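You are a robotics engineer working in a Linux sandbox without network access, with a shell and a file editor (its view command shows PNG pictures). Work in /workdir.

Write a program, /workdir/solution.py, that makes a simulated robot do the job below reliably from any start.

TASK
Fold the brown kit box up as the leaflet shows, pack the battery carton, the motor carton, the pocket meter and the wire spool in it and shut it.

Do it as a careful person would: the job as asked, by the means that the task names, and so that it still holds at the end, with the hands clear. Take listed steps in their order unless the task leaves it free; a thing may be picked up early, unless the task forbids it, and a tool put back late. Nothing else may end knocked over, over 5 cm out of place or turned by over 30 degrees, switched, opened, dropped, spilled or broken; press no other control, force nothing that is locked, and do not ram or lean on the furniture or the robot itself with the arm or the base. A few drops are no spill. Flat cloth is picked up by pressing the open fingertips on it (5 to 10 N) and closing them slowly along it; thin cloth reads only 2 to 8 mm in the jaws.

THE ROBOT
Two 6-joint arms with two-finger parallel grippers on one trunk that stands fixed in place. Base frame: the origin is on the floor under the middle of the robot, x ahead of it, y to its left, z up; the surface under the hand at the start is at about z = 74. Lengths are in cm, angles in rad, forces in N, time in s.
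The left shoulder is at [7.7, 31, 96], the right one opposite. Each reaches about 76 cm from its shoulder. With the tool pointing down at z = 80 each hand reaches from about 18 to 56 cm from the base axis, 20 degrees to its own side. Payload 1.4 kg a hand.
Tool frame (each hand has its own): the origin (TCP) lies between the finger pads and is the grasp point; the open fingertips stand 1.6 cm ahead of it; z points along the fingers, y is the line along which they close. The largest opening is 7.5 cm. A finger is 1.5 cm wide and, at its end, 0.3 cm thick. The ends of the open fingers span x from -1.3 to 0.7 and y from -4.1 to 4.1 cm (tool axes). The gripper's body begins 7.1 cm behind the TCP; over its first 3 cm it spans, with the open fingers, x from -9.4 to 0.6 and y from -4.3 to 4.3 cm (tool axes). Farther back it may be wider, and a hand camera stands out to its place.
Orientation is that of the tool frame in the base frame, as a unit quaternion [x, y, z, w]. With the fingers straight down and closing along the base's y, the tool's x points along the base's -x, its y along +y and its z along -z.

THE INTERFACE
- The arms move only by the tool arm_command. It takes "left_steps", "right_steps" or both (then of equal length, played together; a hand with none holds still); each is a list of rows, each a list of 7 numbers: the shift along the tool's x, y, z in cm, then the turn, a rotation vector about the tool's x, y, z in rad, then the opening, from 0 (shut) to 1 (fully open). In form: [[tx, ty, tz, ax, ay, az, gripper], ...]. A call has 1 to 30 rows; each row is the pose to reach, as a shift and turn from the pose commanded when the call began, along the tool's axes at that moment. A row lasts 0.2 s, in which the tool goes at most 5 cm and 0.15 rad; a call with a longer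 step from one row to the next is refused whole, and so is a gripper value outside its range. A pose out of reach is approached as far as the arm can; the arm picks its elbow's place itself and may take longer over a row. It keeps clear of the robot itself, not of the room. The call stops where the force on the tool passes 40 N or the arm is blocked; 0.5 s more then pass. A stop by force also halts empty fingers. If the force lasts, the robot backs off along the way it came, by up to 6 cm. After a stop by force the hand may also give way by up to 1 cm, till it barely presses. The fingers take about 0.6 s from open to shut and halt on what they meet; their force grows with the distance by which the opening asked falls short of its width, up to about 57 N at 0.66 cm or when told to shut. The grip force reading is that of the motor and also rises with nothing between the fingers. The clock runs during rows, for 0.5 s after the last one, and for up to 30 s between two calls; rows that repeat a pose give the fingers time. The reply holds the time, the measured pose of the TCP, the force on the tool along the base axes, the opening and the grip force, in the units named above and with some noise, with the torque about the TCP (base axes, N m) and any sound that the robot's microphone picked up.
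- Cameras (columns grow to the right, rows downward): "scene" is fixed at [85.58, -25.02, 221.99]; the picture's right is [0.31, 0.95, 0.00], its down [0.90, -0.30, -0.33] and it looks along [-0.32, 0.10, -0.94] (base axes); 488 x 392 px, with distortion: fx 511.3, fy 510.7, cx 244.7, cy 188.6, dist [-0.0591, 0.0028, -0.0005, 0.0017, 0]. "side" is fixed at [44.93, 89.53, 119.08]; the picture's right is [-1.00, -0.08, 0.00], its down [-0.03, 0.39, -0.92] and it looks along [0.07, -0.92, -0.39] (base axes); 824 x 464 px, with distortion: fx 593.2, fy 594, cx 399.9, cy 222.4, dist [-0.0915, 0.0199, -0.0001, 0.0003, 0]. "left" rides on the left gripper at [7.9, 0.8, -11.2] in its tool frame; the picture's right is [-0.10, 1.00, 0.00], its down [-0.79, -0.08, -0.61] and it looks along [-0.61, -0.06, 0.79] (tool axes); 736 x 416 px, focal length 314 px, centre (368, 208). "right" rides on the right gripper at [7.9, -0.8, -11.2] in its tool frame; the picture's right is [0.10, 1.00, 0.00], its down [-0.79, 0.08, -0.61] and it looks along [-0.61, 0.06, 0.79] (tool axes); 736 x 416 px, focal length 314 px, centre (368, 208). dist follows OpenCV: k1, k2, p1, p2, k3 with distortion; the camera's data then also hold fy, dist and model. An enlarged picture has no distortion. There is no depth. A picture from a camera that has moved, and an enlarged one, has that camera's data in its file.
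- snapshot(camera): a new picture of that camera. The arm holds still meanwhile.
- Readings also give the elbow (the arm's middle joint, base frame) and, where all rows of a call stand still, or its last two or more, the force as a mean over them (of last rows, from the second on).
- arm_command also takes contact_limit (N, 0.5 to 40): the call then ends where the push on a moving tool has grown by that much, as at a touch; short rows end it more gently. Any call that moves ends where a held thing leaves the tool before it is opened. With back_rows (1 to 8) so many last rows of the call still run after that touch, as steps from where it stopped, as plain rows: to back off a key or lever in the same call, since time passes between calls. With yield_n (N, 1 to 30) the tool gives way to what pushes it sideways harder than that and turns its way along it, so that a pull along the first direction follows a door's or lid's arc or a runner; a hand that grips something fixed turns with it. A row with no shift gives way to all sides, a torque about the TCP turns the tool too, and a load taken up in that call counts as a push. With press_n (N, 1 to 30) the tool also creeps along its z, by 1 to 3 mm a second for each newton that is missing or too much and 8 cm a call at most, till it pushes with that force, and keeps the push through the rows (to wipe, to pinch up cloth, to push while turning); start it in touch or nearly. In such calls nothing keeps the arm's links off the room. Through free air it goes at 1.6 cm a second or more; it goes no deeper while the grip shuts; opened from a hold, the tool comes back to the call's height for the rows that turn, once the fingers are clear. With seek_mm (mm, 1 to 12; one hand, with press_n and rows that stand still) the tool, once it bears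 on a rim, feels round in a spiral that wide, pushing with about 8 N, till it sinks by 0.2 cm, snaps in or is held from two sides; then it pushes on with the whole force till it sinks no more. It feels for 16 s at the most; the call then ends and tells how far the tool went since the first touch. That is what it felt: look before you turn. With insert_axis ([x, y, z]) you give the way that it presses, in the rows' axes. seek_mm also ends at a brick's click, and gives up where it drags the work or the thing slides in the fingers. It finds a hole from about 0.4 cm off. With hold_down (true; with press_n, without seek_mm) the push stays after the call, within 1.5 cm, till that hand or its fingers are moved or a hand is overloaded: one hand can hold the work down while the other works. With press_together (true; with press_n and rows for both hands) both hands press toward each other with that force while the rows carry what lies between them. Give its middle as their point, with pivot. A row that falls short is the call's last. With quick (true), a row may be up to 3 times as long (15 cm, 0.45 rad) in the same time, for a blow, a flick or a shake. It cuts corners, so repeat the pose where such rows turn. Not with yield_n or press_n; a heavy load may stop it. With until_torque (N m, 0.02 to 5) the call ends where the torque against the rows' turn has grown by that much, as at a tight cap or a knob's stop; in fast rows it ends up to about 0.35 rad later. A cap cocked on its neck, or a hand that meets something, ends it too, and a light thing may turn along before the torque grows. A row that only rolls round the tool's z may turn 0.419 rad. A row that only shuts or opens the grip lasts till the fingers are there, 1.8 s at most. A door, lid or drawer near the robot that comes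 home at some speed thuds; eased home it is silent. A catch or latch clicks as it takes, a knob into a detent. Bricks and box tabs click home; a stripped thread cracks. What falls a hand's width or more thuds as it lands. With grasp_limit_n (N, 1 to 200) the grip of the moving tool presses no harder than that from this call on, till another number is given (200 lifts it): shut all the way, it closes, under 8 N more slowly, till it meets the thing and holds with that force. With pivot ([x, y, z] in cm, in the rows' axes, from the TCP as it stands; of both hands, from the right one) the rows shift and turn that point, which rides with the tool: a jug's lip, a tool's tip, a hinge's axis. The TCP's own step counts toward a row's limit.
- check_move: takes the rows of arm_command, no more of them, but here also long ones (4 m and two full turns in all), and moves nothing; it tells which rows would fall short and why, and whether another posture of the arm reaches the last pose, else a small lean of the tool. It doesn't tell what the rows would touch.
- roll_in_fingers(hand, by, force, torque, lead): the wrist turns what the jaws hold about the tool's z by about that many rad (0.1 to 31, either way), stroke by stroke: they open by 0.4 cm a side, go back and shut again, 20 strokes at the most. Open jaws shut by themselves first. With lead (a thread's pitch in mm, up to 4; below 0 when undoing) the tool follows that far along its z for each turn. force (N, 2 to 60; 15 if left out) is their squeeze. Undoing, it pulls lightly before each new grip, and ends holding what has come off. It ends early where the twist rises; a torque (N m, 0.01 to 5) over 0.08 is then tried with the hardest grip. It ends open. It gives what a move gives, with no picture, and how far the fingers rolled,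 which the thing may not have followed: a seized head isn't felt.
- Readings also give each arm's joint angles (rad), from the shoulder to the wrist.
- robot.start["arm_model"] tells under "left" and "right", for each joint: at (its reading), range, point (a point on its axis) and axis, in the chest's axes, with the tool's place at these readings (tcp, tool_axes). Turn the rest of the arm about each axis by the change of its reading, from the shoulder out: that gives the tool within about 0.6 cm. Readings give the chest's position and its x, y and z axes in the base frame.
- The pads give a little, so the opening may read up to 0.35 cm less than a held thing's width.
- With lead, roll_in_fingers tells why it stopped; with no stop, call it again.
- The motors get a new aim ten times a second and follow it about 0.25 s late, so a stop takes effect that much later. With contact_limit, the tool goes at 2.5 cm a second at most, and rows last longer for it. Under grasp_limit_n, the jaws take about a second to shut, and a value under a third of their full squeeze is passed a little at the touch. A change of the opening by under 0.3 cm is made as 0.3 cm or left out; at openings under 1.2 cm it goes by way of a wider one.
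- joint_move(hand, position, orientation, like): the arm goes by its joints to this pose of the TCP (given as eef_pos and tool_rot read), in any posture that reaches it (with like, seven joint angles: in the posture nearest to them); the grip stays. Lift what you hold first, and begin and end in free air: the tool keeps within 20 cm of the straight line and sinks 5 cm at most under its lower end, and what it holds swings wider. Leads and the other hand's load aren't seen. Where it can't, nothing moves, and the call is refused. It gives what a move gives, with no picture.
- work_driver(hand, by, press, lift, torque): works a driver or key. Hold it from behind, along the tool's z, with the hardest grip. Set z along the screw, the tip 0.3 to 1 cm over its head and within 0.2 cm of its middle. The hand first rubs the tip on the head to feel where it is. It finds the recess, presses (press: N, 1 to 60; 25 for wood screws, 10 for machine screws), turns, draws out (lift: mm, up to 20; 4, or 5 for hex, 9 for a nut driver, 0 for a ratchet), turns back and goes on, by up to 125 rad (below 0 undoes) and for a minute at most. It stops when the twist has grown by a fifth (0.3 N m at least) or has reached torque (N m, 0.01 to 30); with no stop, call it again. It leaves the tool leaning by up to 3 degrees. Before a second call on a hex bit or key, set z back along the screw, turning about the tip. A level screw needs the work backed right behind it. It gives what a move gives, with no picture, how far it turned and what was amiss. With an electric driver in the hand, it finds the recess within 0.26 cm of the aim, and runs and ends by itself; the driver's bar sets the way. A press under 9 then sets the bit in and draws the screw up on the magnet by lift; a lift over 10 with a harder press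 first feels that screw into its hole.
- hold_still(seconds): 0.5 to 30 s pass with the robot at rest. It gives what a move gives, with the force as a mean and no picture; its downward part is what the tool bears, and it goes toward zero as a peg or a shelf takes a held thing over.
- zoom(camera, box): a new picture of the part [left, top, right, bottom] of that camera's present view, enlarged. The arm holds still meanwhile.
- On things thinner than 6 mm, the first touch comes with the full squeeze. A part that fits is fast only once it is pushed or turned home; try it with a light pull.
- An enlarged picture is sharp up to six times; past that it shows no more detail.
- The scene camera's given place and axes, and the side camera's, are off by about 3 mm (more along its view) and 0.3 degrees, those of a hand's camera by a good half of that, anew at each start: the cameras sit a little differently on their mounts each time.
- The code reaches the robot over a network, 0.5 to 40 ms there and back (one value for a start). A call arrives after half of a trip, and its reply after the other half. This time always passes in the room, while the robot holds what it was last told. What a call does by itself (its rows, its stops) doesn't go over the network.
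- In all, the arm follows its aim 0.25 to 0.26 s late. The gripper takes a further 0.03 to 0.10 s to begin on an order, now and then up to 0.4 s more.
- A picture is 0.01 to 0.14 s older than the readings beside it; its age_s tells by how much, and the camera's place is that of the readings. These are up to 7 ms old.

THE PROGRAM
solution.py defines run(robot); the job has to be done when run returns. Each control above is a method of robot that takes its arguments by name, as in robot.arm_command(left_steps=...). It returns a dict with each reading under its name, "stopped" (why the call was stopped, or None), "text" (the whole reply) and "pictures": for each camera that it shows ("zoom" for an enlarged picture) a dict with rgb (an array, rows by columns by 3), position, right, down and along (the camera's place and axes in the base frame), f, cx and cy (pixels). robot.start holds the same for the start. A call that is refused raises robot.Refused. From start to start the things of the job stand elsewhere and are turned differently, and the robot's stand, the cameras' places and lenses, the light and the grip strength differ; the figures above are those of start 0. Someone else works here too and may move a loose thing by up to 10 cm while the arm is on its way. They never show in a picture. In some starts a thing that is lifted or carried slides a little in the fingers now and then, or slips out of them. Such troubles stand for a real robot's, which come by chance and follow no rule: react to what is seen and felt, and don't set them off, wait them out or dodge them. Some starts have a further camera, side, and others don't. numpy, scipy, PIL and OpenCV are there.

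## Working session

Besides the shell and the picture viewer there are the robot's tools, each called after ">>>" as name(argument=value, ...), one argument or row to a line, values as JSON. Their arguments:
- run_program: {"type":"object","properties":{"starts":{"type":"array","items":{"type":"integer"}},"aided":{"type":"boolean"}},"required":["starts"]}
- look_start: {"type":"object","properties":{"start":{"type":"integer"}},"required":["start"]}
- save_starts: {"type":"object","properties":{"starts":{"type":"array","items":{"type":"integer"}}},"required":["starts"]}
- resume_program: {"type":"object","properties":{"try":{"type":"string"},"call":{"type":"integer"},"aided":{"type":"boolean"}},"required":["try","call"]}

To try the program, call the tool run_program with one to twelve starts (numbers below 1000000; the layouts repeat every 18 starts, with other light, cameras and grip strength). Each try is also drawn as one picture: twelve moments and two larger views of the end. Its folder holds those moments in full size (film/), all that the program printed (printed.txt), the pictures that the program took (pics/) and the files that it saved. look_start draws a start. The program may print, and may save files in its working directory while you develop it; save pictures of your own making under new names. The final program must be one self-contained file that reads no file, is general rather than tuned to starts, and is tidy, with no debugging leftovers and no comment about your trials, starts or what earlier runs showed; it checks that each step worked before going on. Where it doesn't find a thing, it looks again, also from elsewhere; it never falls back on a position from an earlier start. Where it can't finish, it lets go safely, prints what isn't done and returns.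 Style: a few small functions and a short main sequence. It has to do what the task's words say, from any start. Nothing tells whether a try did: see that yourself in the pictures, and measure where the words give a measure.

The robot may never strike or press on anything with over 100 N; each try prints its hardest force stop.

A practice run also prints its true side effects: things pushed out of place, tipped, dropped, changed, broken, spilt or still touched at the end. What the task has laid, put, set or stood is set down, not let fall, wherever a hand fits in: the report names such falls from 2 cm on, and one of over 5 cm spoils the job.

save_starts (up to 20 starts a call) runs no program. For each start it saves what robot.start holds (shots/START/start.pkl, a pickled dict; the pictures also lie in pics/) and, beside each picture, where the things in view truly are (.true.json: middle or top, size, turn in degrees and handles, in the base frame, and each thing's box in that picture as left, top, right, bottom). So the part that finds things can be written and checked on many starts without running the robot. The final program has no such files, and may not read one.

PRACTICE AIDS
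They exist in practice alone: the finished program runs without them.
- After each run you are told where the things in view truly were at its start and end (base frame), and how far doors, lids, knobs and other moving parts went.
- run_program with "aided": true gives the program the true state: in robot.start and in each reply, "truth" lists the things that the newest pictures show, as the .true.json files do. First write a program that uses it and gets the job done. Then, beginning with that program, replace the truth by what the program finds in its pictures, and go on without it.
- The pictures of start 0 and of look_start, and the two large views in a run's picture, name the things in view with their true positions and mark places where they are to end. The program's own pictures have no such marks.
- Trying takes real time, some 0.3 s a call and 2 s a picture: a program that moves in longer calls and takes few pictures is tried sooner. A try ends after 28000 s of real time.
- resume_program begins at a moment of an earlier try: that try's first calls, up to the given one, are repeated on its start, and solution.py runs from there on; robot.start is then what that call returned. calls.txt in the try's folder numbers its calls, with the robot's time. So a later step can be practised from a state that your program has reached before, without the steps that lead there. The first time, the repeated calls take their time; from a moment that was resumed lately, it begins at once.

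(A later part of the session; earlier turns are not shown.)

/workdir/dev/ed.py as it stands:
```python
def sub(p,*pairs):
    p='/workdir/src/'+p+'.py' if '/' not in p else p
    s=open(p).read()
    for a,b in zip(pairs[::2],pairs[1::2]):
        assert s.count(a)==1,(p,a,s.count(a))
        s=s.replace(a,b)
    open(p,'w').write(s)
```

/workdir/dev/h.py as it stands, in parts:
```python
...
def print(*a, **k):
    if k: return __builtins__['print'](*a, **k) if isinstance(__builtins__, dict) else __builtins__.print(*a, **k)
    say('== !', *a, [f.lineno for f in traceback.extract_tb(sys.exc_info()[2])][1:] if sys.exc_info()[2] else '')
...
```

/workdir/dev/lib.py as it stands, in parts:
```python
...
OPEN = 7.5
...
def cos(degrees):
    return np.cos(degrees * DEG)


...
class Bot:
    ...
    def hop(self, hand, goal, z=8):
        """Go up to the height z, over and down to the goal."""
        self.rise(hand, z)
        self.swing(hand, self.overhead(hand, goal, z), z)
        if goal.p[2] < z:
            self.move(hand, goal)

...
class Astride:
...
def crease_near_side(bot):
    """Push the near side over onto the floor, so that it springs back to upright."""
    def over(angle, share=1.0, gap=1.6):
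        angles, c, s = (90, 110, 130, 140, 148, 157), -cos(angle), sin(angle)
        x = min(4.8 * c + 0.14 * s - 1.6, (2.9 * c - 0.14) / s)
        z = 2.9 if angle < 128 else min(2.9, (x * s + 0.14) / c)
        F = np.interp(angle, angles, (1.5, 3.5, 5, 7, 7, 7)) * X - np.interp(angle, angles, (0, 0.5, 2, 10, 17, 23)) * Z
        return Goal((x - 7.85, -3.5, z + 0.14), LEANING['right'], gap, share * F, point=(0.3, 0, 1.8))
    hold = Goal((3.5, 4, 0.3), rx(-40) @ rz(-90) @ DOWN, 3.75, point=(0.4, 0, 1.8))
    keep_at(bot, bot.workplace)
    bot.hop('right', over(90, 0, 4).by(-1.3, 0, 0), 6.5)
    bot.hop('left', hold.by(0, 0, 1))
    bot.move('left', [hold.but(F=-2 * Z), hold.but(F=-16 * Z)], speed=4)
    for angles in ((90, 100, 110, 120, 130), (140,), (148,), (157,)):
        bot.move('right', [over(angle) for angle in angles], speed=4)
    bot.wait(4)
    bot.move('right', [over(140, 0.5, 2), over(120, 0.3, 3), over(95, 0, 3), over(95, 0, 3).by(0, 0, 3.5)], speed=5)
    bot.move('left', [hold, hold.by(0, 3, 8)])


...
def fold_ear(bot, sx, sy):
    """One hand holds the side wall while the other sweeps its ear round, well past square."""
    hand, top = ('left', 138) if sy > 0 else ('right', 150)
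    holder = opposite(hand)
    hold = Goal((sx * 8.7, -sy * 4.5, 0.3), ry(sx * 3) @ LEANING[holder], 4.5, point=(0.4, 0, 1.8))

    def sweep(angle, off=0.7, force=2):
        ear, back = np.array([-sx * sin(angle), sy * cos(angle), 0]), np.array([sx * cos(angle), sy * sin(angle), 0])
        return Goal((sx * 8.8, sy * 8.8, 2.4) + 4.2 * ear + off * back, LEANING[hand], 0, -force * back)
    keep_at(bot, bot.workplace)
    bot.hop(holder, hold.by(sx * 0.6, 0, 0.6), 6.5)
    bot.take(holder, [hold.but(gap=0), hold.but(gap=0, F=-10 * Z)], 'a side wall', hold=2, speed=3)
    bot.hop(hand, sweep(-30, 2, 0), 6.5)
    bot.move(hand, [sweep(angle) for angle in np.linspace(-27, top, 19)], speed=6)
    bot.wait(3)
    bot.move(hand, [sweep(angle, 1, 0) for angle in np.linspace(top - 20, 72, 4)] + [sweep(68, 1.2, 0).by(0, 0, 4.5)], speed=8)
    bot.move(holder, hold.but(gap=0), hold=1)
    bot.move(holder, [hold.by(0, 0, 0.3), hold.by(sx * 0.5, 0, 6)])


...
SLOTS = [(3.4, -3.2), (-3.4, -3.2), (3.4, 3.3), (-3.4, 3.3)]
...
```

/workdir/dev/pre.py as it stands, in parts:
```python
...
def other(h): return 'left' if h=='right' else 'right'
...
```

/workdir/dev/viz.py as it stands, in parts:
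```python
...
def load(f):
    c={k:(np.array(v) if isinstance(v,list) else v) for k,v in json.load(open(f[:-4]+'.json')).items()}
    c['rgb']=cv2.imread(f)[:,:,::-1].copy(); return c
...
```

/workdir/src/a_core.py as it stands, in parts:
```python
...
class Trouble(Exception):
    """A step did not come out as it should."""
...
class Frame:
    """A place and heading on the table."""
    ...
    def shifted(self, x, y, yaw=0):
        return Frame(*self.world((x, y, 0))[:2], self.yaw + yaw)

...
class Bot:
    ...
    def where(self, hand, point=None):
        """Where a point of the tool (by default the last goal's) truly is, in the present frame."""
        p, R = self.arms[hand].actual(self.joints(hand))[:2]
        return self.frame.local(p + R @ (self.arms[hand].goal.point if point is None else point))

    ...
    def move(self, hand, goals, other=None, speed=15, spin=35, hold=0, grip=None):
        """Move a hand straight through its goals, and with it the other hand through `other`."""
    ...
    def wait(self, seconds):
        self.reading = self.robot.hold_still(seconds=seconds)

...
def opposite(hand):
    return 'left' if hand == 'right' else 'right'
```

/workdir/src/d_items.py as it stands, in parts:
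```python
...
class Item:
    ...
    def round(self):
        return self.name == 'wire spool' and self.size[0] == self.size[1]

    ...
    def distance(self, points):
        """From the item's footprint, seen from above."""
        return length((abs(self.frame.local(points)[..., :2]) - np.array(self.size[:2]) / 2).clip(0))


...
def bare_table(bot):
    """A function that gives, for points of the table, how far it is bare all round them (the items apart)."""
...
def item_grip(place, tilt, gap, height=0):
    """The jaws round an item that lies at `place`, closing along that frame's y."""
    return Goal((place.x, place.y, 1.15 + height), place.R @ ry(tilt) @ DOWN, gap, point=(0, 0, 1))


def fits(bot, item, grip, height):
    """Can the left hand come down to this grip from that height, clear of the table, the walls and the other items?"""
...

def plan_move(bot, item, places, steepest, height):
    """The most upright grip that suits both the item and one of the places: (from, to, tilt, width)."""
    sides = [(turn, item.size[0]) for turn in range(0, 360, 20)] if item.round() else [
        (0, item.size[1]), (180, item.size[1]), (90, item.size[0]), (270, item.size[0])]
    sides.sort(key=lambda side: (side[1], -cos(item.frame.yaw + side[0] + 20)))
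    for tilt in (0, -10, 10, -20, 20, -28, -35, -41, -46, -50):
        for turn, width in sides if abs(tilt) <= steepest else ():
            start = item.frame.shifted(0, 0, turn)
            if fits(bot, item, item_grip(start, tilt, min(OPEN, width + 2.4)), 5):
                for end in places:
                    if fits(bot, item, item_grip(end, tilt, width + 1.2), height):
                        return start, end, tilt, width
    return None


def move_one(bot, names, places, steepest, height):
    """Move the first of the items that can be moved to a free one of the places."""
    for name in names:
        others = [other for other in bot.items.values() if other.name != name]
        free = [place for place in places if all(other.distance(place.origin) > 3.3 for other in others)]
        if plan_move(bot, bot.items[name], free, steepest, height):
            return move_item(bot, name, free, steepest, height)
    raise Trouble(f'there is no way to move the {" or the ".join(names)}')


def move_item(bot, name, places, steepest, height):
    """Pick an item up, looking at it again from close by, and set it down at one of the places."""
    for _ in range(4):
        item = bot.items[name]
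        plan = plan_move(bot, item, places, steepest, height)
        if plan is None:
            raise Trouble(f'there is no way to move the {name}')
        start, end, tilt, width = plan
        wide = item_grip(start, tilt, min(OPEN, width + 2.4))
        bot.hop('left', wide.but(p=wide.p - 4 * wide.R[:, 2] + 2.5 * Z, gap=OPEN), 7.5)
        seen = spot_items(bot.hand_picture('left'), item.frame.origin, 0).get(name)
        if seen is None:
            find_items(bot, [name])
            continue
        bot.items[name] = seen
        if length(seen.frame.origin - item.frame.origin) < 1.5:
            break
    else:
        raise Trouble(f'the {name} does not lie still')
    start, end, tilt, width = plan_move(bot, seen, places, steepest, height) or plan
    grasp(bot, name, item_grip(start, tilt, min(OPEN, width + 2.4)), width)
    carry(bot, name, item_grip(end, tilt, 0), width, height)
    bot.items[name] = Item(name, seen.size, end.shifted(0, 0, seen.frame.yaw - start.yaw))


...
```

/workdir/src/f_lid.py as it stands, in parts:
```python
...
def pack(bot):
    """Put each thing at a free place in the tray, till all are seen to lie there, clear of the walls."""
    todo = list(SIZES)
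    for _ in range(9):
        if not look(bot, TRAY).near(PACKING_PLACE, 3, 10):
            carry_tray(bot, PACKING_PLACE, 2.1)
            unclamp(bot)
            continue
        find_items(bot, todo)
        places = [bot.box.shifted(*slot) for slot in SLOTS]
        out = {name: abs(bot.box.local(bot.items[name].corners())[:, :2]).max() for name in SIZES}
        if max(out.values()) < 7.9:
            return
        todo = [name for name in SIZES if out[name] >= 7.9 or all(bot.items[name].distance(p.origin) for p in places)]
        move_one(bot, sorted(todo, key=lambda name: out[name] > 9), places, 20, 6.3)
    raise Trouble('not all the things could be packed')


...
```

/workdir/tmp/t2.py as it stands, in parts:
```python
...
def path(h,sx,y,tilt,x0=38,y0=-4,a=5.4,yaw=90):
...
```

```bash
cd /workdir; python3 - <<'E'
import sys; sys.path.insert(0,'dev')
from ed import sub
sub('e_fold','''    bot.wait(4)
    bot.move('right', [over(140, 0.5, 2)''','''    if bot.where('right')[2] < 0.9:
        raise Trouble('the finger slid off the near side')
    bot.wait(3.5)
    bot.move('right', [over(140, 0.5, 2)''',
'''    holder = opposite(hand)
''','''    holder, first = opposite(hand), -30 if sx > 0 else -46
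''',
"bot.hop(hand, sweep(-30, 2, 0), 6.5)\n    bot.move(hand, [sweep(angle) for angle in np.linspace(-27, top, 19)], speed=6)",
"bot.hop(hand, sweep(first, 2, 0), 6.5)\n    bot.move(hand, [sweep(angle) for angle in np.linspace(first + 3, top, 19)], speed=6)")
s=open('src/d_items.py').read()
a=s.index('def plan_move'); b=s.index('def move_item')
s=s[:a]+'''def plan_move(bot, item, places, steepest, height):
    """The most upright and narrow grip that suits both the item and a free one of the places: (from, to, tilt, width)."""
    others = [other for other in bot.items.values() if other.name != item.name]
    free = [place for place in places if all(other.distance(place.origin) > 3.3 for other in others)]
    sides = [(turn, item.size[0]) for turn in range(0, 360, 20)] if item.round() else [
        (0, item.size[1]), (180, item.size[1]), (90, item.size[0]), (270, item.size[0])]
    grips = [(tilt, *side) for tilt in (0, -10, 10, -20, 20, -28, -35, -41, -46, -50) if abs(tilt) <= steepest for side in sides]
    for tilt, turn, width in sorted(grips, key=lambda g: abs(g[0]) + 9 * g[2] - cos(item.frame.yaw + g[1] + 20)):
        start = item.frame.shifted(0, 0, turn)
        if fits(bot, item, item_grip(start, tilt, min(OPEN, width + 2.4)), 5):
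            for end in free:
                if fits(bot, item, item_grip(end, tilt, width + 1.2), height):
                    return start, end, tilt, width
    return None


def move_one(bot, names, places, steepest, height):
    """Move the first of the items that can go to one of the places; failing that, one to a handier spot of bare table."""
    for name in names:
        if plan_move(bot, bot.items[name], places, steepest, height):
            return move_item(bot, name, places, steepest, height)
    room = bare_table(bot)
    spots = [Frame(x, y, yaw) for x in (44, 49, 39, 53) for y in (24, 29, 19, 14, 9) for yaw in (0, -25, 25)]
    for name in names:
        bare = [spot for spot in spots if room(spot.origin) > 4.5 and bot.items[name].distance(spot.origin) > 3]
        if plan_move(bot, bot.items[name], bare, 50, height):
            return move_item(bot, name, bare, 50, height)
    raise Trouble(f'there is no way to move the {" or the ".join(names)}')


'''+s[b:]
open('src/d_items.py','w').write(s)
sub('f_lid','''        places = [bot.box.shifted(*slot) for slot in SLOTS]
''','''        places = [bot.box.shifted(x * out, y * out, yaw) for out in (1, 1.2) for yaw in (0, -90, 90) for x, y in SLOTS]
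''',"all(bot.items[name].distance(p.origin) for p in places)","all(bot.items[name].distance(p.origin) for p in places[:4])")
E
./B final; python3 dev/dry2.py crease_near_side fold_ears 35 39.5; cat dev/clear.py | head -50
```

```text
35.0 crease_near_side plate2.4:1117; fold_ear plate-0.2:1143
39.5 
import sys,pickle,itertools;sys.path.insert(0,'/workdir/dev')
from base2 import *
from dry import spheres,gaps,NM
st=pickle.load(open('/workdir/shots/17/start.pkl','rb'))
AR={h:Arm(st['arm_model'],h,np.zeros((4,6))) for h in('left','right')}
def conf(h,g,W):
    A=AR[h];RB=rz(W[2]);R=RB@g.R;t=np.array([*W[:2],74])+RB@g.p
    q,e=A.ik(t-R@g.off,R,A.at,60)
    if e>.1: return None
    _,_,ax,pt=A.true(q);qc=q+np.cross(ax,t-pt)@(RB@g.F)/100/K
    m=min((np.minimum(x-A.lim[:,0],A.lim[:,1]-x)/D).min() for x in(q,qc))
    return spheres(A,q,g.g),spheres(A,qc,g.g),m,np.linalg.norm(A.fk(qc)[0]-A.fk(q)[0])
def gap(a,b): return min((np.linalg.norm(x[:,None,:3]-y[None,:,:3],axis=2)-x[:,None,3]-y[None,:,3]).min() for x,y in((a[0],b[0]),(a[1],b[1])))
def plate(a): return min((np.linalg.norm(np.maximum(np.abs(S[:-5,:3]-[6,0,85.5])-[11.5,42,3.8],0),axis=1)-S[:-5,3]).min() for S in a[:2])
def low(a): return (np.delete(a[0],[0,1,2,11,12,13],0)@[0,0,1,-1]).min()-74
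def search(h,p,F,others,W,n=6,minlow=2.5):
    o='left' if h=='right' else 'right';O=[conf(o,g,W) for g in others]
    if any(x is None for x in O): print('pusher unreachable',[x is None for x in O]);return
    print('pusher margin',[round(x[2]) for x in O],'plate',[round(plate(x),1) for x in O]);res=[];s=-1 if h=='left' else 1
    for a,c,y in itertools.product(range(10,56,10),(-30,-15,0,15),range(-120,121,30)):
        x=conf(h,G(p,rx(s*a)@ry(c)@rz(y)@DOWN,0,F),W)
        if x and x[2]>4 and low(x)>minlow and plate(x)>2: res.append((round(min(gap(x,k) for k in O),1),s*a,c,y,round(x[2]),round(low(x),1),round(x[3],1)))
    for r in sorted(res)[::-1][:n]: print('  gap %.1f rx%d ry%d rz%d margin%d low%.1f off%.1f'%r)
def pad(p,n,yaw,side,F=0,g=1):
    n=np.array([*n,0.]);return G(p,rodr(np.cross(n,[0,0,1])*5*D)@rz(yaw)@DOWN,g,F*n,(.1,3.75*side*g,1.8))
```

```bash
cd /workdir; python3 dev/dry2.py fold_ears fold_ears 35 36 37; sed -i 's/-30 if sx > 0 else -46/-30 if sx > 0 else -38/' src/e_fold.py; ./B final;  python3 dev/dry2.py fold_ears fold_ears 35 36 37; sed -i 's/-30 if sx > 0 else -38/-30 if sx > 0 else -30/' src/e_fold.py; ./B final;  python3 dev/dry2.py fold_ears fold_ears 35 36 37; python3 - <<'E'
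import pickle,glob
for f in sorted(glob.glob('/workdir/runs/0[89]*/stages.pkl')):
    o=pickle.load(open(f,'rb'))
    if 'clear_table' in o: print(f.split('/')[3], o['clear_table']['state']['workplace'][2]['x'], end='; ')
E
sed -n 1,40p dev/dry.py
```

```text
35.0 fold_ear plate-0.2:1143
36.0 fold_ear plate0.8:1143
37.0 fold_ear plate1.8:1143
35.0 fold_ear plate0.0:1143
36.0 fold_ear plate1.0:1143
37.0 fold_ear plate2.0:1143
35.0 fold_ear plate0.4:1143
36.0 fold_ear plate1.4:1143
37.0 fold_ear plate2.4:1143
082_start0 39; 082_start11 35; 082_start2 39; 083_start10 39; 083_start11 35; 083_start3 39; 085_start10 39; 086_start10 39; 087_start10 39; 088_start10 39; 089_start10 39; 089_start11 35; 089_start3 39; 090_start11 35; 091_start11 35; 093_start18 39; 093_start19 37; 093_start20 39; 093_start21 39; 093_start27 39; 093_start28 39; 095_start19 37; 096_start19 37; 097_start19 37; 098_start19 37; 099_start36 39.5; 099_start39 39.5; 099_start40 39; 099_start41 39.5; 099_start42 39.5; 099_start45 39.5; """Kinematic dry run of solution.py: python3 dev/dry.py START"""
import sys,pickle,json,os,numpy as np,runpy
def spheres(A,q,g):
    p,R,ax,P=A.fk(q);S=[];h=g*3.75
    for s in(-1,1):
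        for x,y,z,r in((.1,.1,1.3,.4),(-.3,.3,0,.9),(-1,.5,-2,1.3),(-.5,1,-4.5,1.3),(-3,1,-4.3,1.3),(-6,1,-5.8,1.2),(-8.3,1,-6.3,1.2),(-.5,1,-6.3,1.2)): S.append((*(p+R@[x,s*(h+y),z]),r))
        for x in(-.9,-4.4,-8): S.append((*(p+R@[x,s*2.8,-8]),1.7))
    for z in(-10,-13,-16,-19): S.append((*(p+R@[-4.4,0,z]),3))
    for x,r in((1,.9),(3,.9),(5,.9),(8.6,1.9)): S.append((*(p+R@[x,(.8 if A.h=='left' else -.8)*x/8,-12]),r))
    W=p+R@[-4.4,0,-16.6];u=(P[4]-W)/np.linalg.norm(P[4]-W)
    for t in(4,7): S.append((*(W+u*t),3))
    S.append((*((P[3]+P[4])/2),3.2))
    for t in np.linspace(0,1,7): S.append((*(P[3]+(P[2]-P[3])*t),4))
    for t in np.linspace(0,.7,5): S.append((*(P[2]+(P[1]-P[2])*t),4))
    return np.array(S)
NM=['finger']*8+['body']*3+['finger']*8+['body']*3+['motor']*4+['bracket']*3+['cam']+['wrist']*3+['fore']*7+['upper']*5
WORST=[99,'']
def gaps(SL,SR):
    d=(np.linalg.norm(SL[:,None,:3]-SR[None,:,:3],axis=2)-SL[:,None,3]-SR[None,:,3]);i,j=np.unravel_index(d.argmin(),d.shape);d=d.min()
    if d<WORST[0]: WORST[:]=d,f'L {NM[i]} {SL[i].round(0)} R {NM[j]} {SR[j].round(0)}'
    f=lambda S:(np.linalg.norm(np.maximum(np.abs(S[:-5,:3]-[6,0,85.5])-[11.5,42,3.8],0),axis=1)-S[:-5,3]).min()
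    t=lambda S:(np.delete(S,[0,1,11,12],0)@[0,0,1,-1]).min()-74
    return d,f(SL),f(SR),t(SL),t(SR)
class Fake:
    class Refused(Exception): pass
    def __init__(s,st,ns):
        s.start=pickle.load(open(f'/workdir/shots/{st}/start.pkl','rb'));d={}
        for c in s.start['pictures']:
            for t in json.load(open(f'/workdir/shots/{st}/pics/000_{c}.true.json'))['things']: d[t['name']]=t
        s.start['truth']=list(d.values());s.n=0;s.G=[]
        s.A={h:ns['Arm'](s.start['arm_model'],h,np.zeros((4,6))) for h in('left','right')};s.ns=ns
    def reply(s):
        r=dict(s.start);r['text']=''
        for h,A in s.A.items(): r[h+'_joint angles']=np.insert(A.q,2,0).tolist();r[h+'_finger_gap']=A.g*7.5
        return r
    def arm_command(s,**kw):
        s.n+=1;hs=[h for h in s.A if h+'_steps' in kw];st={h:s.A[h].fk(s.A[h].q)[:2] for h in hs};G=[]
        for i in range(len(kw[hs[0]+'_steps'])):
            for h in hs:
                A=s.A[h];r=np.array(kw[h+'_steps'][i]);p,R=st[h];p0,R0=A.fk(A.q)[:2];p,R=p+R@r[:3],R@s.ns['rodr'](r[3:6])
```

```bash
cd /workdir; python3 - <<'E'
import sys; sys.path.insert(0,'dev')
from ed import sub
sub('e_fold',"holder, first = opposite(hand), -30 if sx > 0 else -30","holder = opposite(hand)","sweep(first, 2, 0)","sweep(-30, 2, 0)","np.linspace(first + 3, top, 19)","np.linspace(-27, top, 19)")
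E
./B
```

```text
(no output)
```

>>> run_program(
  starts=[54,58,59,61,62,66],
  aided=true,
)

```text
start 54: the program ran to its end; ended at 1114 s after 549 calls; force stops 0; side effects: none; picture: runs/104_start54/film.png
truly, at the start (base frame, cm): brown kit box middle [41.7, -27.0, 74.1], turned -170.0 degrees; battery carton middle [42.9, 27.7, 74.8], turned 105.0 degrees; brown kit box inside top [41.7, -27.2, 74.3], turned -170.0 degrees; motor carton middle [42.5, 6.3, 75.1], turned 75.0 degrees; pocket meter middle [68.8, 7.2, 75.0], turned -96.0 degrees; wire spool middle [46.1, 16.0, 75.0], turned -116.0 degrees; brown kit box right front ear middle [28.9, -17.3, 74.1], turned to -0.0 degrees (shut 90.0, open 0.0); brown kit box front wall middle [39.8, -15.6, 74.1], turned to -0.0 degrees (shut 90.0, open 0.0); brown kit box right side middle [30.8, -28.9, 74.1], turned to 0.0 degrees (shut 90.0, open 0.0); brown kit box wall top middle [39.3, -12.9, 74.1], turned to -0.0 degrees (shut 90.0, open 0.0); brown kit box inner wall middle [38.9, -10.2, 74.1], turned to 0.0 degrees (shut 90.0, open 0.0); brown kit box left front ear middle [50.6, -13.6, 74.1], turned to -0.0 degrees (shut 90.0, open 0.0); brown kit box right back ear middle [32.8, -40.2, 74.1], turned to 0.0 degrees (shut 90.0, open 0.0); brown kit box left side middle [52.6, -25.2, 74.1], turned to 0.0 degrees (shut 90.0, open 0.0); brown kit box back wall middle [43.7, -38.4, 74.1], turned to -0.0 degrees (shut 90.0, open 0.0); brown kit box left back ear middle [54.5, -36.5, 74.1], turned to 0.0 degrees (shut 90.0, open 0.0)
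truly, at the end (base frame, cm): brown kit box middle [41.2, 0.6, 74.1], turned 169.0 degrees; battery carton middle [43.8, -3.6, 75.1], turned 168.0 degrees; brown kit box inside top [41.1, 0.4, 74.3], turned 169.0 degrees; motor carton middle [37.2, -2.1, 75.4], turned 168.0 degrees; pocket meter middle [45.3, 3.0, 75.3], turned -12.0 degrees; wire spool middle [38.5, 4.4, 75.3], turned -87.0 degrees
truly, parts that move: brown kit box right front ear turns from 90 (shut) to 0 (open) degrees: -0 at the start, -29.4 to 148 on the way, 89.6 at the end; brown kit box front wall turns from 90 (shut) to 0 (open) degrees: -0 at the start, -0 to 90.6 on the way, 89.4 at the end; brown kit box right side turns from 90 (shut) to 0 (open) degrees: 0 at the start, 0 to 147.1 on the way, 89.5 at the end; brown kit box wall top turns from 90 (shut) to 0 (open) degrees: -0 at the start, -0.2 to 97.8 on the way, 86.8 at the end; brown kit box inner wall turns from 90 (shut) to 0 (open) degrees: 0 at the start, -0.1 to 108.8 on the way, 92.3 at the end; brown kit box left front ear turns from 90 (shut) to 0 (open) degrees: -0 at the start, -0 to 148.6 on the way, 89.6 at the end; brown kit box right back ear turns from 90 (shut) to 0 (open) degrees: 0 at the start, -29.3 to 162.7 on the way, 91.4 at the end; brown kit box left side turns from 90 (shut) to 0 (open) degrees: 0 at the start, 0 to 120.1 on the way, 89.5 at the end

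start 58: the program ran to its end; ended at 1036 s after 528 calls; force stops 0; side effects: none; picture: runs/104_start58/film.png
truly, at the start (base frame, cm): brown kit box middle [37.3, -13.9, 74.1], turned 167.0 degrees; battery carton middle [29.8, 24.0, 74.8], turned 165.0 degrees; brown kit box inside top [37.2, -14.0, 74.3], turned 167.0 degrees; motor carton middle [46.8, 11.7, 75.1], turned -11.0 degrees; pocket meter middle [37.5, 15.8, 75.0], turned -69.0 degrees; wire spool middle [28.1, 12.9, 75.0], turned -84.0 degrees; brown kit box right front ear middle [29.2, 0.1, 74.1], turned to -0.0 degrees (shut 90.0, open 0.0); brown kit box right side middle [26.5, -11.4, 74.1], turned to 0.0 degrees (shut 90.0, open 0.0); brown kit box front wall middle [39.9, -2.6, 74.1], turned to -0.0 degrees (shut 90.0, open 0.0); brown kit box wall top middle [40.5, 0.1, 74.1], turned to -0.0 degrees (shut 90.0, open 0.0); brown kit box inner wall middle [41.1, 2.7, 74.1], turned to 0.0 degrees (shut 90.0, open 0.0); brown kit box right back ear middle [23.9, -22.6, 74.1], turned to 0.0 degrees (shut 90.0, open 0.0); brown kit box back wall middle [34.6, -25.2, 74.1], turned to -0.0 degrees (shut 90.0, open 0.0); brown kit box left front ear middle [50.7, -5.0, 74.1], turned to -0.0 degrees (shut 90.0, open 0.0); brown kit box left side middle [48.0, -16.4, 74.1], turned to 0.0 degrees (shut 90.0, open 0.0); brown kit box left back ear middle [45.4, -27.6, 74.1], turned to 0.0 degrees (shut 90.0, open 0.0)
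truly, at the end (base frame, cm): brown kit box middle [41.8, 1.1, 74.1], turned 169.0 degrees; battery carton middle [38.2, -1.5, 75.1], turned 169.0 degrees; brown kit box inside top [41.8, 0.9, 74.3], turned 169.0 degrees; motor carton middle [44.8, -2.8, 75.4], turned -11.0 degrees; pocket meter middle [46.4, 3.4, 75.3], turned -11.0 degrees; wire spool middle [39.4, 4.8, 75.3], turned -28.0 degrees
truly, parts that move: brown kit box right front ear turns from 90 (shut) to 0 (open) degrees: -0 at the start, -26.8 to 149.6 on the way, 89.6 at the end; brown kit box right side turns from 90 (shut) to 0 (open) degrees: 0 at the start, 0 to 145.8 on the way, 89.6 at the end; brown kit box front wall turns from 90 (shut) to 0 (open) degrees: -0 at the start, -0 to 90.8 on the way, 89.4 at the end; brown kit box wall top turns from 90 (shut) to 0 (open) degrees: -0 at the start, -0.3 to 98.4 on the way, 86 at the end; brown kit box inner wall turns from 90 (shut) to 0 (open) degrees: 0 at the start, -0.2 to 108.3 on the way, 93.2 at the end; brown kit box right back ear turns from 90 (shut) to 0 (open) degrees: 0 at the start, -26.8 to 164.1 on the way, 91.4 at the end; brown kit box back wall turns from 90 (shut) to 0 (open) degrees: -0 at the start, -1.6 to 90.6 on the way, 89 at the end; brown kit box left front ear turns from 90 (shut) to 0 (open) degrees: -0 at the start, -0 to 152.3 on the way, 89.6 at the end

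start 59: the program ran to its end; ended at 1527 s after 881 calls; force stops 0; side effects: none; picture: runs/104_start59/film.png
truly, at the start (base frame, cm): brown kit box middle [49.1, -12.3, 74.1], turned -178.0 degrees; battery carton middle [40.0, 18.1, 74.8], turned -115.0 degrees; brown kit box inside top [49.1, -12.4, 74.3], turned -178.0 degrees; motor carton middle [49.0, 18.0, 75.1], turned -66.0 degrees; pocket meter middle [46.0, 30.8, 75.0], turned -150.0 degrees; wire spool middle [56.6, 22.4, 75.0], turned 13.0 degrees; brown kit box right side middle [38.1, -12.7, 74.1], turned to 0.0 degrees (shut 90.0, open 0.0); brown kit box right front ear middle [37.6, -0.9, 74.1], turned to -0.0 degrees (shut 90.0, open 0.0); brown kit box right back ear middle [38.5, -24.2, 74.1], turned to 0.0 degrees (shut 90.0, open 0.0); brown kit box front wall middle [48.7, -0.7, 74.1], turned to -0.0 degrees (shut 90.0, open 0.0); brown kit box wall top middle [48.6, 2.1, 74.1], turned to -0.0 degrees (shut 90.0, open 0.0); brown kit box inner wall middle [48.5, 4.7, 74.1], turned to 0.0 degrees (shut 90.0, open 0.0); brown kit box back wall middle [49.6, -23.8, 74.1], turned to -0.0 degrees (shut 90.0, open 0.0); brown kit box right lid wing middle [39.9, -35.6, 74.1], turned to 0.0 degrees (shut 90.0, open 0.0); brown kit box left side middle [60.2, -11.8, 74.1], turned to 0.0 degrees (shut 90.0, open 0.0); brown kit box left front ear middle [59.7, -0.1, 74.1], turned to -0.0 degrees (shut 90.0, open 0.0)
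truly, at the end (base frame, cm): brown kit box middle [49.1, -12.3, 74.1], turned -178.0 degrees; battery carton middle [34.3, 30.4, 74.8], turned -179.0 degrees; brown kit box inside top [49.1, -12.4, 74.3], turned -178.0 degrees; motor carton middle [41.2, 30.3, 75.1], turned 0.0 degrees; pocket meter middle [48.4, 30.1, 75.0], turned -179.0 degrees; wire spool middle [44.0, 14.5, 75.0], turned -96.0 degrees; brown kit box right lid wing middle [39.9, -35.6, 74.1], turned to 0.0 degrees (shut 90.0, open 0.0); brown kit box lid flap middle [50.4, -45.5, 74.1], turned to 0.0 degrees (shut 90.0, open 0.0); brown kit box lid middle [50.0, -34.9, 74.1], turned to 0.0 degrees (shut 90.0, open 0.0); brown kit box right back ear middle [38.5, -24.2, 74.1], turned to 0.0 degrees (shut 90.0, open 0.0); brown kit box back wall middle [49.6, -23.8, 74.1], turned to -0.0 degrees (shut 90.0, open 0.0); brown kit box left lid wing middle [60.0, -34.8, 74.1], turned to 0.0 degrees (shut 90.0, open 0.0)
truly, parts that move: brown kit box right side turns from 90 (shut) to 0 (open) degrees: 0 at the start, 0 to 0 on the way, 0 at the end; brown kit box right front ear turns from 90 (shut) to 0 (open) degrees: -0 at the start, -0 to -0 on the way, -0 at the end; brown kit box right back ear turns from 90 (shut) to 0 (open) degrees: 0 at the start, 0 to 0 on the way, 0 at the end; brown kit box front wall turns from 90 (shut) to 0 (open) degrees: -0 at the start, -0 to -0 on the way, -0 at the end; brown kit box wall top turns from 90 (shut) to 0 (open) degrees: -0 at the start, -0 to -0 on the way, -0 at the end; brown kit box inner wall turns from 90 (shut) to 0 (open) degrees: 0 at the start, 0 to 0 on the way, 0 at the end; brown kit box back wall turns from 90 (shut) to 0 (open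) degrees: -0 at the start, -0 to -0 on the way, -0 at the end; brown kit box right lid wing turns from 90 (shut) to 0 (open) degrees: 0 at the start, 0 to 0 on the way, 0 at the end

start 61: the program ran to its end; ended at 1196 s after 621 calls; force stops 1, the hardest at 40 N; side effects: none; picture: runs/104_start61/film.png
truly, at the start (base frame, cm): brown kit box middle [43.0, -15.8, 74.1], turned 175.0 degrees; battery carton middle [51.0, 15.2, 74.8], turned 61.0 degrees; brown kit box inside top [43.0, -15.9, 74.3], turned 175.0 degrees; motor carton middle [39.0, 18.0, 75.1], turned 171.0 degrees; pocket meter middle [32.2, 26.7, 75.0], turned -153.0 degrees; wire spool middle [53.5, 24.5, 75.0], turned -118.0 degrees; brown kit box right front ear middle [33.1, -3.0, 74.1], turned to -0.0 degrees (shut 90.0, open 0.0); brown kit box right side middle [32.0, -14.7, 74.1], turned to 0.0 degrees (shut 90.0, open 0.0); brown kit box front wall middle [44.1, -4.3, 74.1], turned to -0.0 degrees (shut 90.0, open 0.0); brown kit box wall top middle [44.3, -1.5, 74.1], turned to -0.0 degrees (shut 90.0, open 0.0); brown kit box inner wall middle [44.6, 1.2, 74.1], turned to 0.0 degrees (shut 90.0, open 0.0); brown kit box right back ear middle [30.9, -26.2, 74.1], turned to 0.0 degrees (shut 90.0, open 0.0); brown kit box back wall middle [41.9, -27.3, 74.1], turned to -0.0 degrees (shut 90.0, open 0.0); brown kit box left front ear middle [55.1, -5.1, 74.1], turned to -0.0 degrees (shut 90.0, open 0.0); brown kit box left side middle [54.0, -16.8, 74.1], turned to 0.0 degrees (shut 90.0, open 0.0); brown kit box left back ear middle [52.9, -28.3, 74.1], turned to 0.0 degrees (shut 90.0, open 0.0)
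truly, at the end (base frame, cm): brown kit box middle [41.5, 1.3, 74.1], turned 169.0 degrees; battery carton middle [44.8, -2.5, 75.1], turned -11.0 degrees; brown kit box inside top [41.4, 1.1, 74.3], turned 169.0 degrees; motor carton middle [38.0, -1.2, 75.4], turned 169.0 degrees; pocket meter middle [45.8, 3.9, 75.3], turned 168.0 degrees; wire spool middle [38.6, 5.1, 75.3], turned -21.0 degrees
truly, parts that move: brown kit box right front ear turns from 90 (shut) to 0 (open) degrees: -0 at the start, -70.7 to 149.2 on the way, 89.6 at the end; brown kit box right side turns from 90 (shut) to 0 (open) degrees: 0 at the start, 0 to 158.5 on the way, 89.5 at the end; brown kit box front wall turns from 90 (shut) to 0 (open) degrees: -0 at the start, -0 to 90.6 on the way, 89.4 at the end; brown kit box wall top turns from 90 (shut) to 0 (open) degrees: -0 at the start, -0.1 to 97.9 on the way, 87.5 at the end; brown kit box inner wall turns from 90 (shut) to 0 (open) degrees: 0 at the start, -0.1 to 109.2 on the way, 91.7 at the end; brown kit box right back ear turns from 90 (shut) to 0 (open) degrees: 0 at the start, -70.6 to 164.5 on the way, 90.7 at the end; brown kit box back wall turns from 90 (shut) to 0 (open) degrees: -0 at the start, -1.9 to 90.5 on the way, 89.1 at the end; brown kit box left front ear turns from 90 (shut) to 0 (open) degrees: -0 at the start, -0 to 150.8 on the way, 89.6 at the end

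start 62: the program ran to its end; ended at 1082 s after 523 calls; force stops 1, the hardest at 40 N; side effects: none; picture: runs/104_start62/film.png
truly, at the start (base frame, cm): brown kit box middle [41.1, -23.4, 74.1], turned 171.0 degrees; battery carton middle [42.4, 7.3, 74.8], turned 116.0 degrees; brown kit box inside top [41.1, -23.6, 74.3], turned 171.0 degrees; motor carton middle [35.6, 24.0, 75.1], turned 104.0 degrees; pocket meter middle [44.7, 24.7, 75.0], turned -3.0 degrees; wire spool middle [63.6, 11.4, 75.0], turned -143.0 degrees; brown kit box right front ear middle [32.2, -10.0, 74.1], turned to -0.0 degrees (shut 90.0, open 0.0); brown kit box right side middle [30.2, -21.6, 74.1], turned to 0.0 degrees (shut 90.0, open 0.0); brown kit box front wall middle [43.1, -12.0, 74.1], turned to -0.0 degrees (shut 90.0, open 0.0); brown kit box wall top middle [43.5, -9.3, 74.1], turned to -0.0 degrees (shut 90.0, open 0.0); brown kit box inner wall middle [44.0, -6.6, 74.1], turned to 0.0 degrees (shut 90.0, open 0.0); brown kit box right back ear middle [28.4, -33.0, 74.1], turned to 0.0 degrees (shut 90.0, open 0.0); brown kit box back wall middle [39.2, -34.8, 74.1], turned to -0.0 degrees (shut 90.0, open 0.0); brown kit box left front ear middle [54.0, -13.7, 74.1], turned to -0.0 degrees (shut 90.0, open 0.0); brown kit box left side middle [52.1, -25.2, 74.1], turned to 0.0 degrees (shut 90.0, open 0.0); brown kit box left back ear middle [50.1, -36.6, 74.1], turned to 0.0 degrees (shut 90.0, open 0.0)
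truly, at the end (base frame, cm): brown kit box middle [41.1, 1.6, 74.1], turned 169.0 degrees; battery carton middle [43.8, -2.3, 75.1], turned 168.0 degrees; brown kit box inside top [41.0, 1.4, 74.3], turned 169.0 degrees; motor carton middle [37.1, -0.9, 75.4], turned 169.0 degrees; pocket meter middle [45.3, 4.2, 75.3], turned -11.0 degrees; wire spool middle [38.4, 5.6, 75.3], turned -62.0 degrees
truly, parts that move: brown kit box right front ear turns from 90 (shut) to 0 (open) degrees: -0 at the start, -54 to 147.7 on the way, 89.6 at the end; brown kit box right side turns from 90 (shut) to 0 (open) degrees: 0 at the start, 0 to 153.6 on the way, 89.5 at the end; brown kit box front wall turns from 90 (shut) to 0 (open) degrees: -0 at the start, -0 to 90.6 on the way, 89.4 at the end; brown kit box wall top turns from 90 (shut) to 0 (open) degrees: -0 at the start, -0.4 to 97.5 on the way, 86.9 at the end; brown kit box inner wall turns from 90 (shut) to 0 (open) degrees: 0 at the start, -0.3 to 105.8 on the way, 92.2 at the end; brown kit box right back ear turns from 90 (shut) to 0 (open) degrees: 0 at the start, -54 to 163.1 on the way, 90.9 at the end; brown kit box back wall turns from 90 (shut) to 0 (open) degrees: -0 at the start, -1 to 90.6 on the way, 89.4 at the end; brown kit box left front ear turns from 90 (shut) to 0 (open) degrees: -0 at the start, -0 to 146.8 on the way, 89.6 at the end

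start 66: the program ran to its end; ended at 1058 s after 524 calls; force stops 0; side effects: none; picture: runs/104_start66/film.png
truly, at the start (base frame, cm): brown kit box middle [32.1, -8.0, 74.1], turned -158.0 degrees; battery carton middle [24.7, 34.5, 74.8], turned 53.0 degrees; brown kit box inside top [32.2, -8.1, 74.3], turned -158.0 degrees; motor carton middle [39.7, 16.9, 75.1], turned -88.0 degrees; pocket meter middle [52.0, 24.2, 75.0], turned 88.0 degrees; wire spool middle [23.9, 21.9, 75.0], turned 40.0 degrees; brown kit box front wall middle [27.7, 2.8, 74.1], turned to -0.0 degrees (shut 90.0, open 0.0); brown kit box wall top middle [26.7, 5.3, 74.1], turned to -0.0 degrees (shut 90.0, open 0.0); brown kit box right front ear middle [17.4, -1.3, 74.1], turned to -0.0 degrees (shut 90.0, open 0.0); brown kit box right side middle [21.8, -12.1, 74.1], turned to 0.0 degrees (shut 90.0, open 0.0); brown kit box inner wall middle [25.7, 7.8, 74.1], turned to 0.0 degrees (shut 90.0, open 0.0); brown kit box left front ear middle [37.9, 7.1, 74.1], turned to -0.0 degrees (shut 90.0, open 0.0); brown kit box left side middle [42.3, -3.8, 74.1], turned to 0.0 degrees (shut 90.0, open 0.0); brown kit box back wall middle [36.5, -18.7, 74.1], turned to -0.0 degrees (shut 90.0, open 0.0); brown kit box right back ear middle [26.2, -22.8, 74.1], turned to 0.0 degrees (shut 90.0, open 0.0); brown kit box left back ear middle [46.7, -14.4, 74.1], turned to 0.0 degrees (shut 90.0, open 0.0)
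truly, at the end (base frame, cm): brown kit box middle [41.4, 0.7, 74.1], turned 168.0 degrees; battery carton middle [44.4, -3.0, 75.1], turned -12.0 degrees; brown kit box inside top [41.3, 0.5, 74.3], turned 168.0 degrees; motor carton middle [37.6, -1.8, 75.4], turned -12.0 degrees; pocket meter middle [45.5, 3.1, 75.3], turned 167.0 degrees; wire spool middle [38.7, 4.6, 75.3], turned 116.0 degrees
truly, parts that move: brown kit box front wall turns from 90 (shut) to 0 (open) degrees: -0 at the start, -0 to 90.7 on the way, 89.4 at the end; brown kit box wall top turns from 90 (shut) to 0 (open) degrees: -0 at the start, -0.2 to 98.4 on the way, 84.5 at the end; brown kit box right front ear turns from 90 (shut) to 0 (open) degrees: -0 at the start, -27.9 to 151 on the way, 89.6 at the end; brown kit box right side turns from 90 (shut) to 0 (open) degrees: 0 at the start, 0 to 146.7 on the way, 89.5 at the end; brown kit box inner wall turns from 90 (shut) to 0 (open) degrees: 0 at the start, -0.2 to 108.9 on the way, 94.6 at the end; brown kit box left front ear turns from 90 (shut) to 0 (open) degrees: -0 at the start, -0 to 154.7 on the way, 89.6 at the end; brown kit box left side turns from 90 (shut) to 0 (open) degrees: 0 at the start, 0 to 121.1 on the way, 89.5 at the end; brown kit box back wall turns from 90 (shut) to 0 (open) degrees: -0 at the start, -1.1 to 90.6 on the way, 89.6 at the end
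```

```bash
cd /workdir; ./V 104 "== [!FEDl]|!! " 170 24
```

```text
--- 104_start54
#378 !! ['heard: click, click'] None
== lid (37, 13) 39 12 2
== lid (37, 11) 39 10 0
== lid (37, 9) 36 11 -1
== DONE call 549 t=0
== END BW=89 FW=89 IW=92 LBE=92 LFE=90 LLWg=88 LS=90 L=93 LF=87 RBE=91 RFE=90 RLWg=88 RS=90 WT=87
--- 104_start58
#219 !!  row 7 (right hand): the held thing left the tool
#352 !!  row 4 (left hand): the held thing left the tool
#353 !! [] stopped (left hand): the held thing left the tool
#359 !! ['heard: click, click'] None
== lid (37, 13) 39 12 2
== lid (37, 10) 38 11 -5
== lid (37, 8) 35 12 -5
== DONE call 528 t=0
== END BW=89 FW=89 IW=93 LBE=92 LFE=90 LLWg=88 LS=90 L=93 LF=87 RBE=91 RFE=90 RLWg=88 RS=90 WT=86
--- 104_start59
== ! clear_table: the table could not be cleared [975]
== ! clear_table: the table could not be cleared [975]
== ! clear_table: the table could not be cleared [975]
== ! clear_table: the table could not be cleared [975]
== FAIL clear_table GivenUp()  [('attempt', 1510)]
== END BW=0 FW=0 IW=0 LBE=0 LFE=0 LLWg=0 LS=0 L=0 LF=0 RBE=0 RFE=0 RLWg=0 RS=0 WT=-0
--- 104_start61
== ! clear_table: the wire spool is not in the jaws [974, 879, 910, 929, 927, 286]
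#210 !!  row 3 (right hand): the force on the tool passed its limit at 40 N (the readings are from after the stop)
#265 !!  row 13 (right hand): the held thing left the tool
#387 !!  row 4 (left hand): the held thing left the tool
== ! fold_front: the left hand cannot reach [41.6 -0.4 74.4] [1257, 1236, 270, 263]
#396 !! ['right hand out of reach, approached as far as the arm can: row 3 (row 3: the arm would meet the other arm; short by 2.1 cm and 0.0 rad)'] None
#445 !! ['heard: click, click'] None
== lid (37, 12) 38 12 2
== lid (37, 7) 36 11 -4
== lid (37, 6) 36 8 -4
== DONE call 621 t=0
== END BW=89 FW=89 IW=92 LBE=92 LFE=90 LLWg=88 LS=90 L=93 LF=87 RBE=91 RFE=90 RLWg=88 RS=90 WT=88
--- 104_start62
#200 !!  row 4 (right hand): the force on the tool passed its limit at 40 N (the readings are from after the stop)
#354 !! ['heard: click, click'] None
== lid (37, 13) 39 12 2
== lid (37, 12) 38 11 -1
== lid (37, 10) 36 12 -1
== DONE call 523 t=0
== END BW=89 FW=89 IW=92 LBE=92 LFE=90 LLWg=88 LS=90 L=93 LF=87 RBE=91 RFE=90 RLWg=88 RS=90 WT=87
--- 104_start66
#329 !!  row 4 (left hand): the held thing left the tool
#336 !! ['heard: click, click'] None
== lid (37, 13) 39 12 2
== lid (37, 7) 35 12 -1
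== ! fold_wing: a wing is not in the jaws [1365, 282, 286]
== lid (37, 9) 37 11 -1
== lid (37, 9) 36 10 -1
== DONE call 524 t=0
== END BW=90 FW=89 IW=95 LBE=92 LFE=90 LLWg=88 LS=90 L=93 LF=88 RBE=92 RFE=90 RLWg=88 RS=90 WT=84
```

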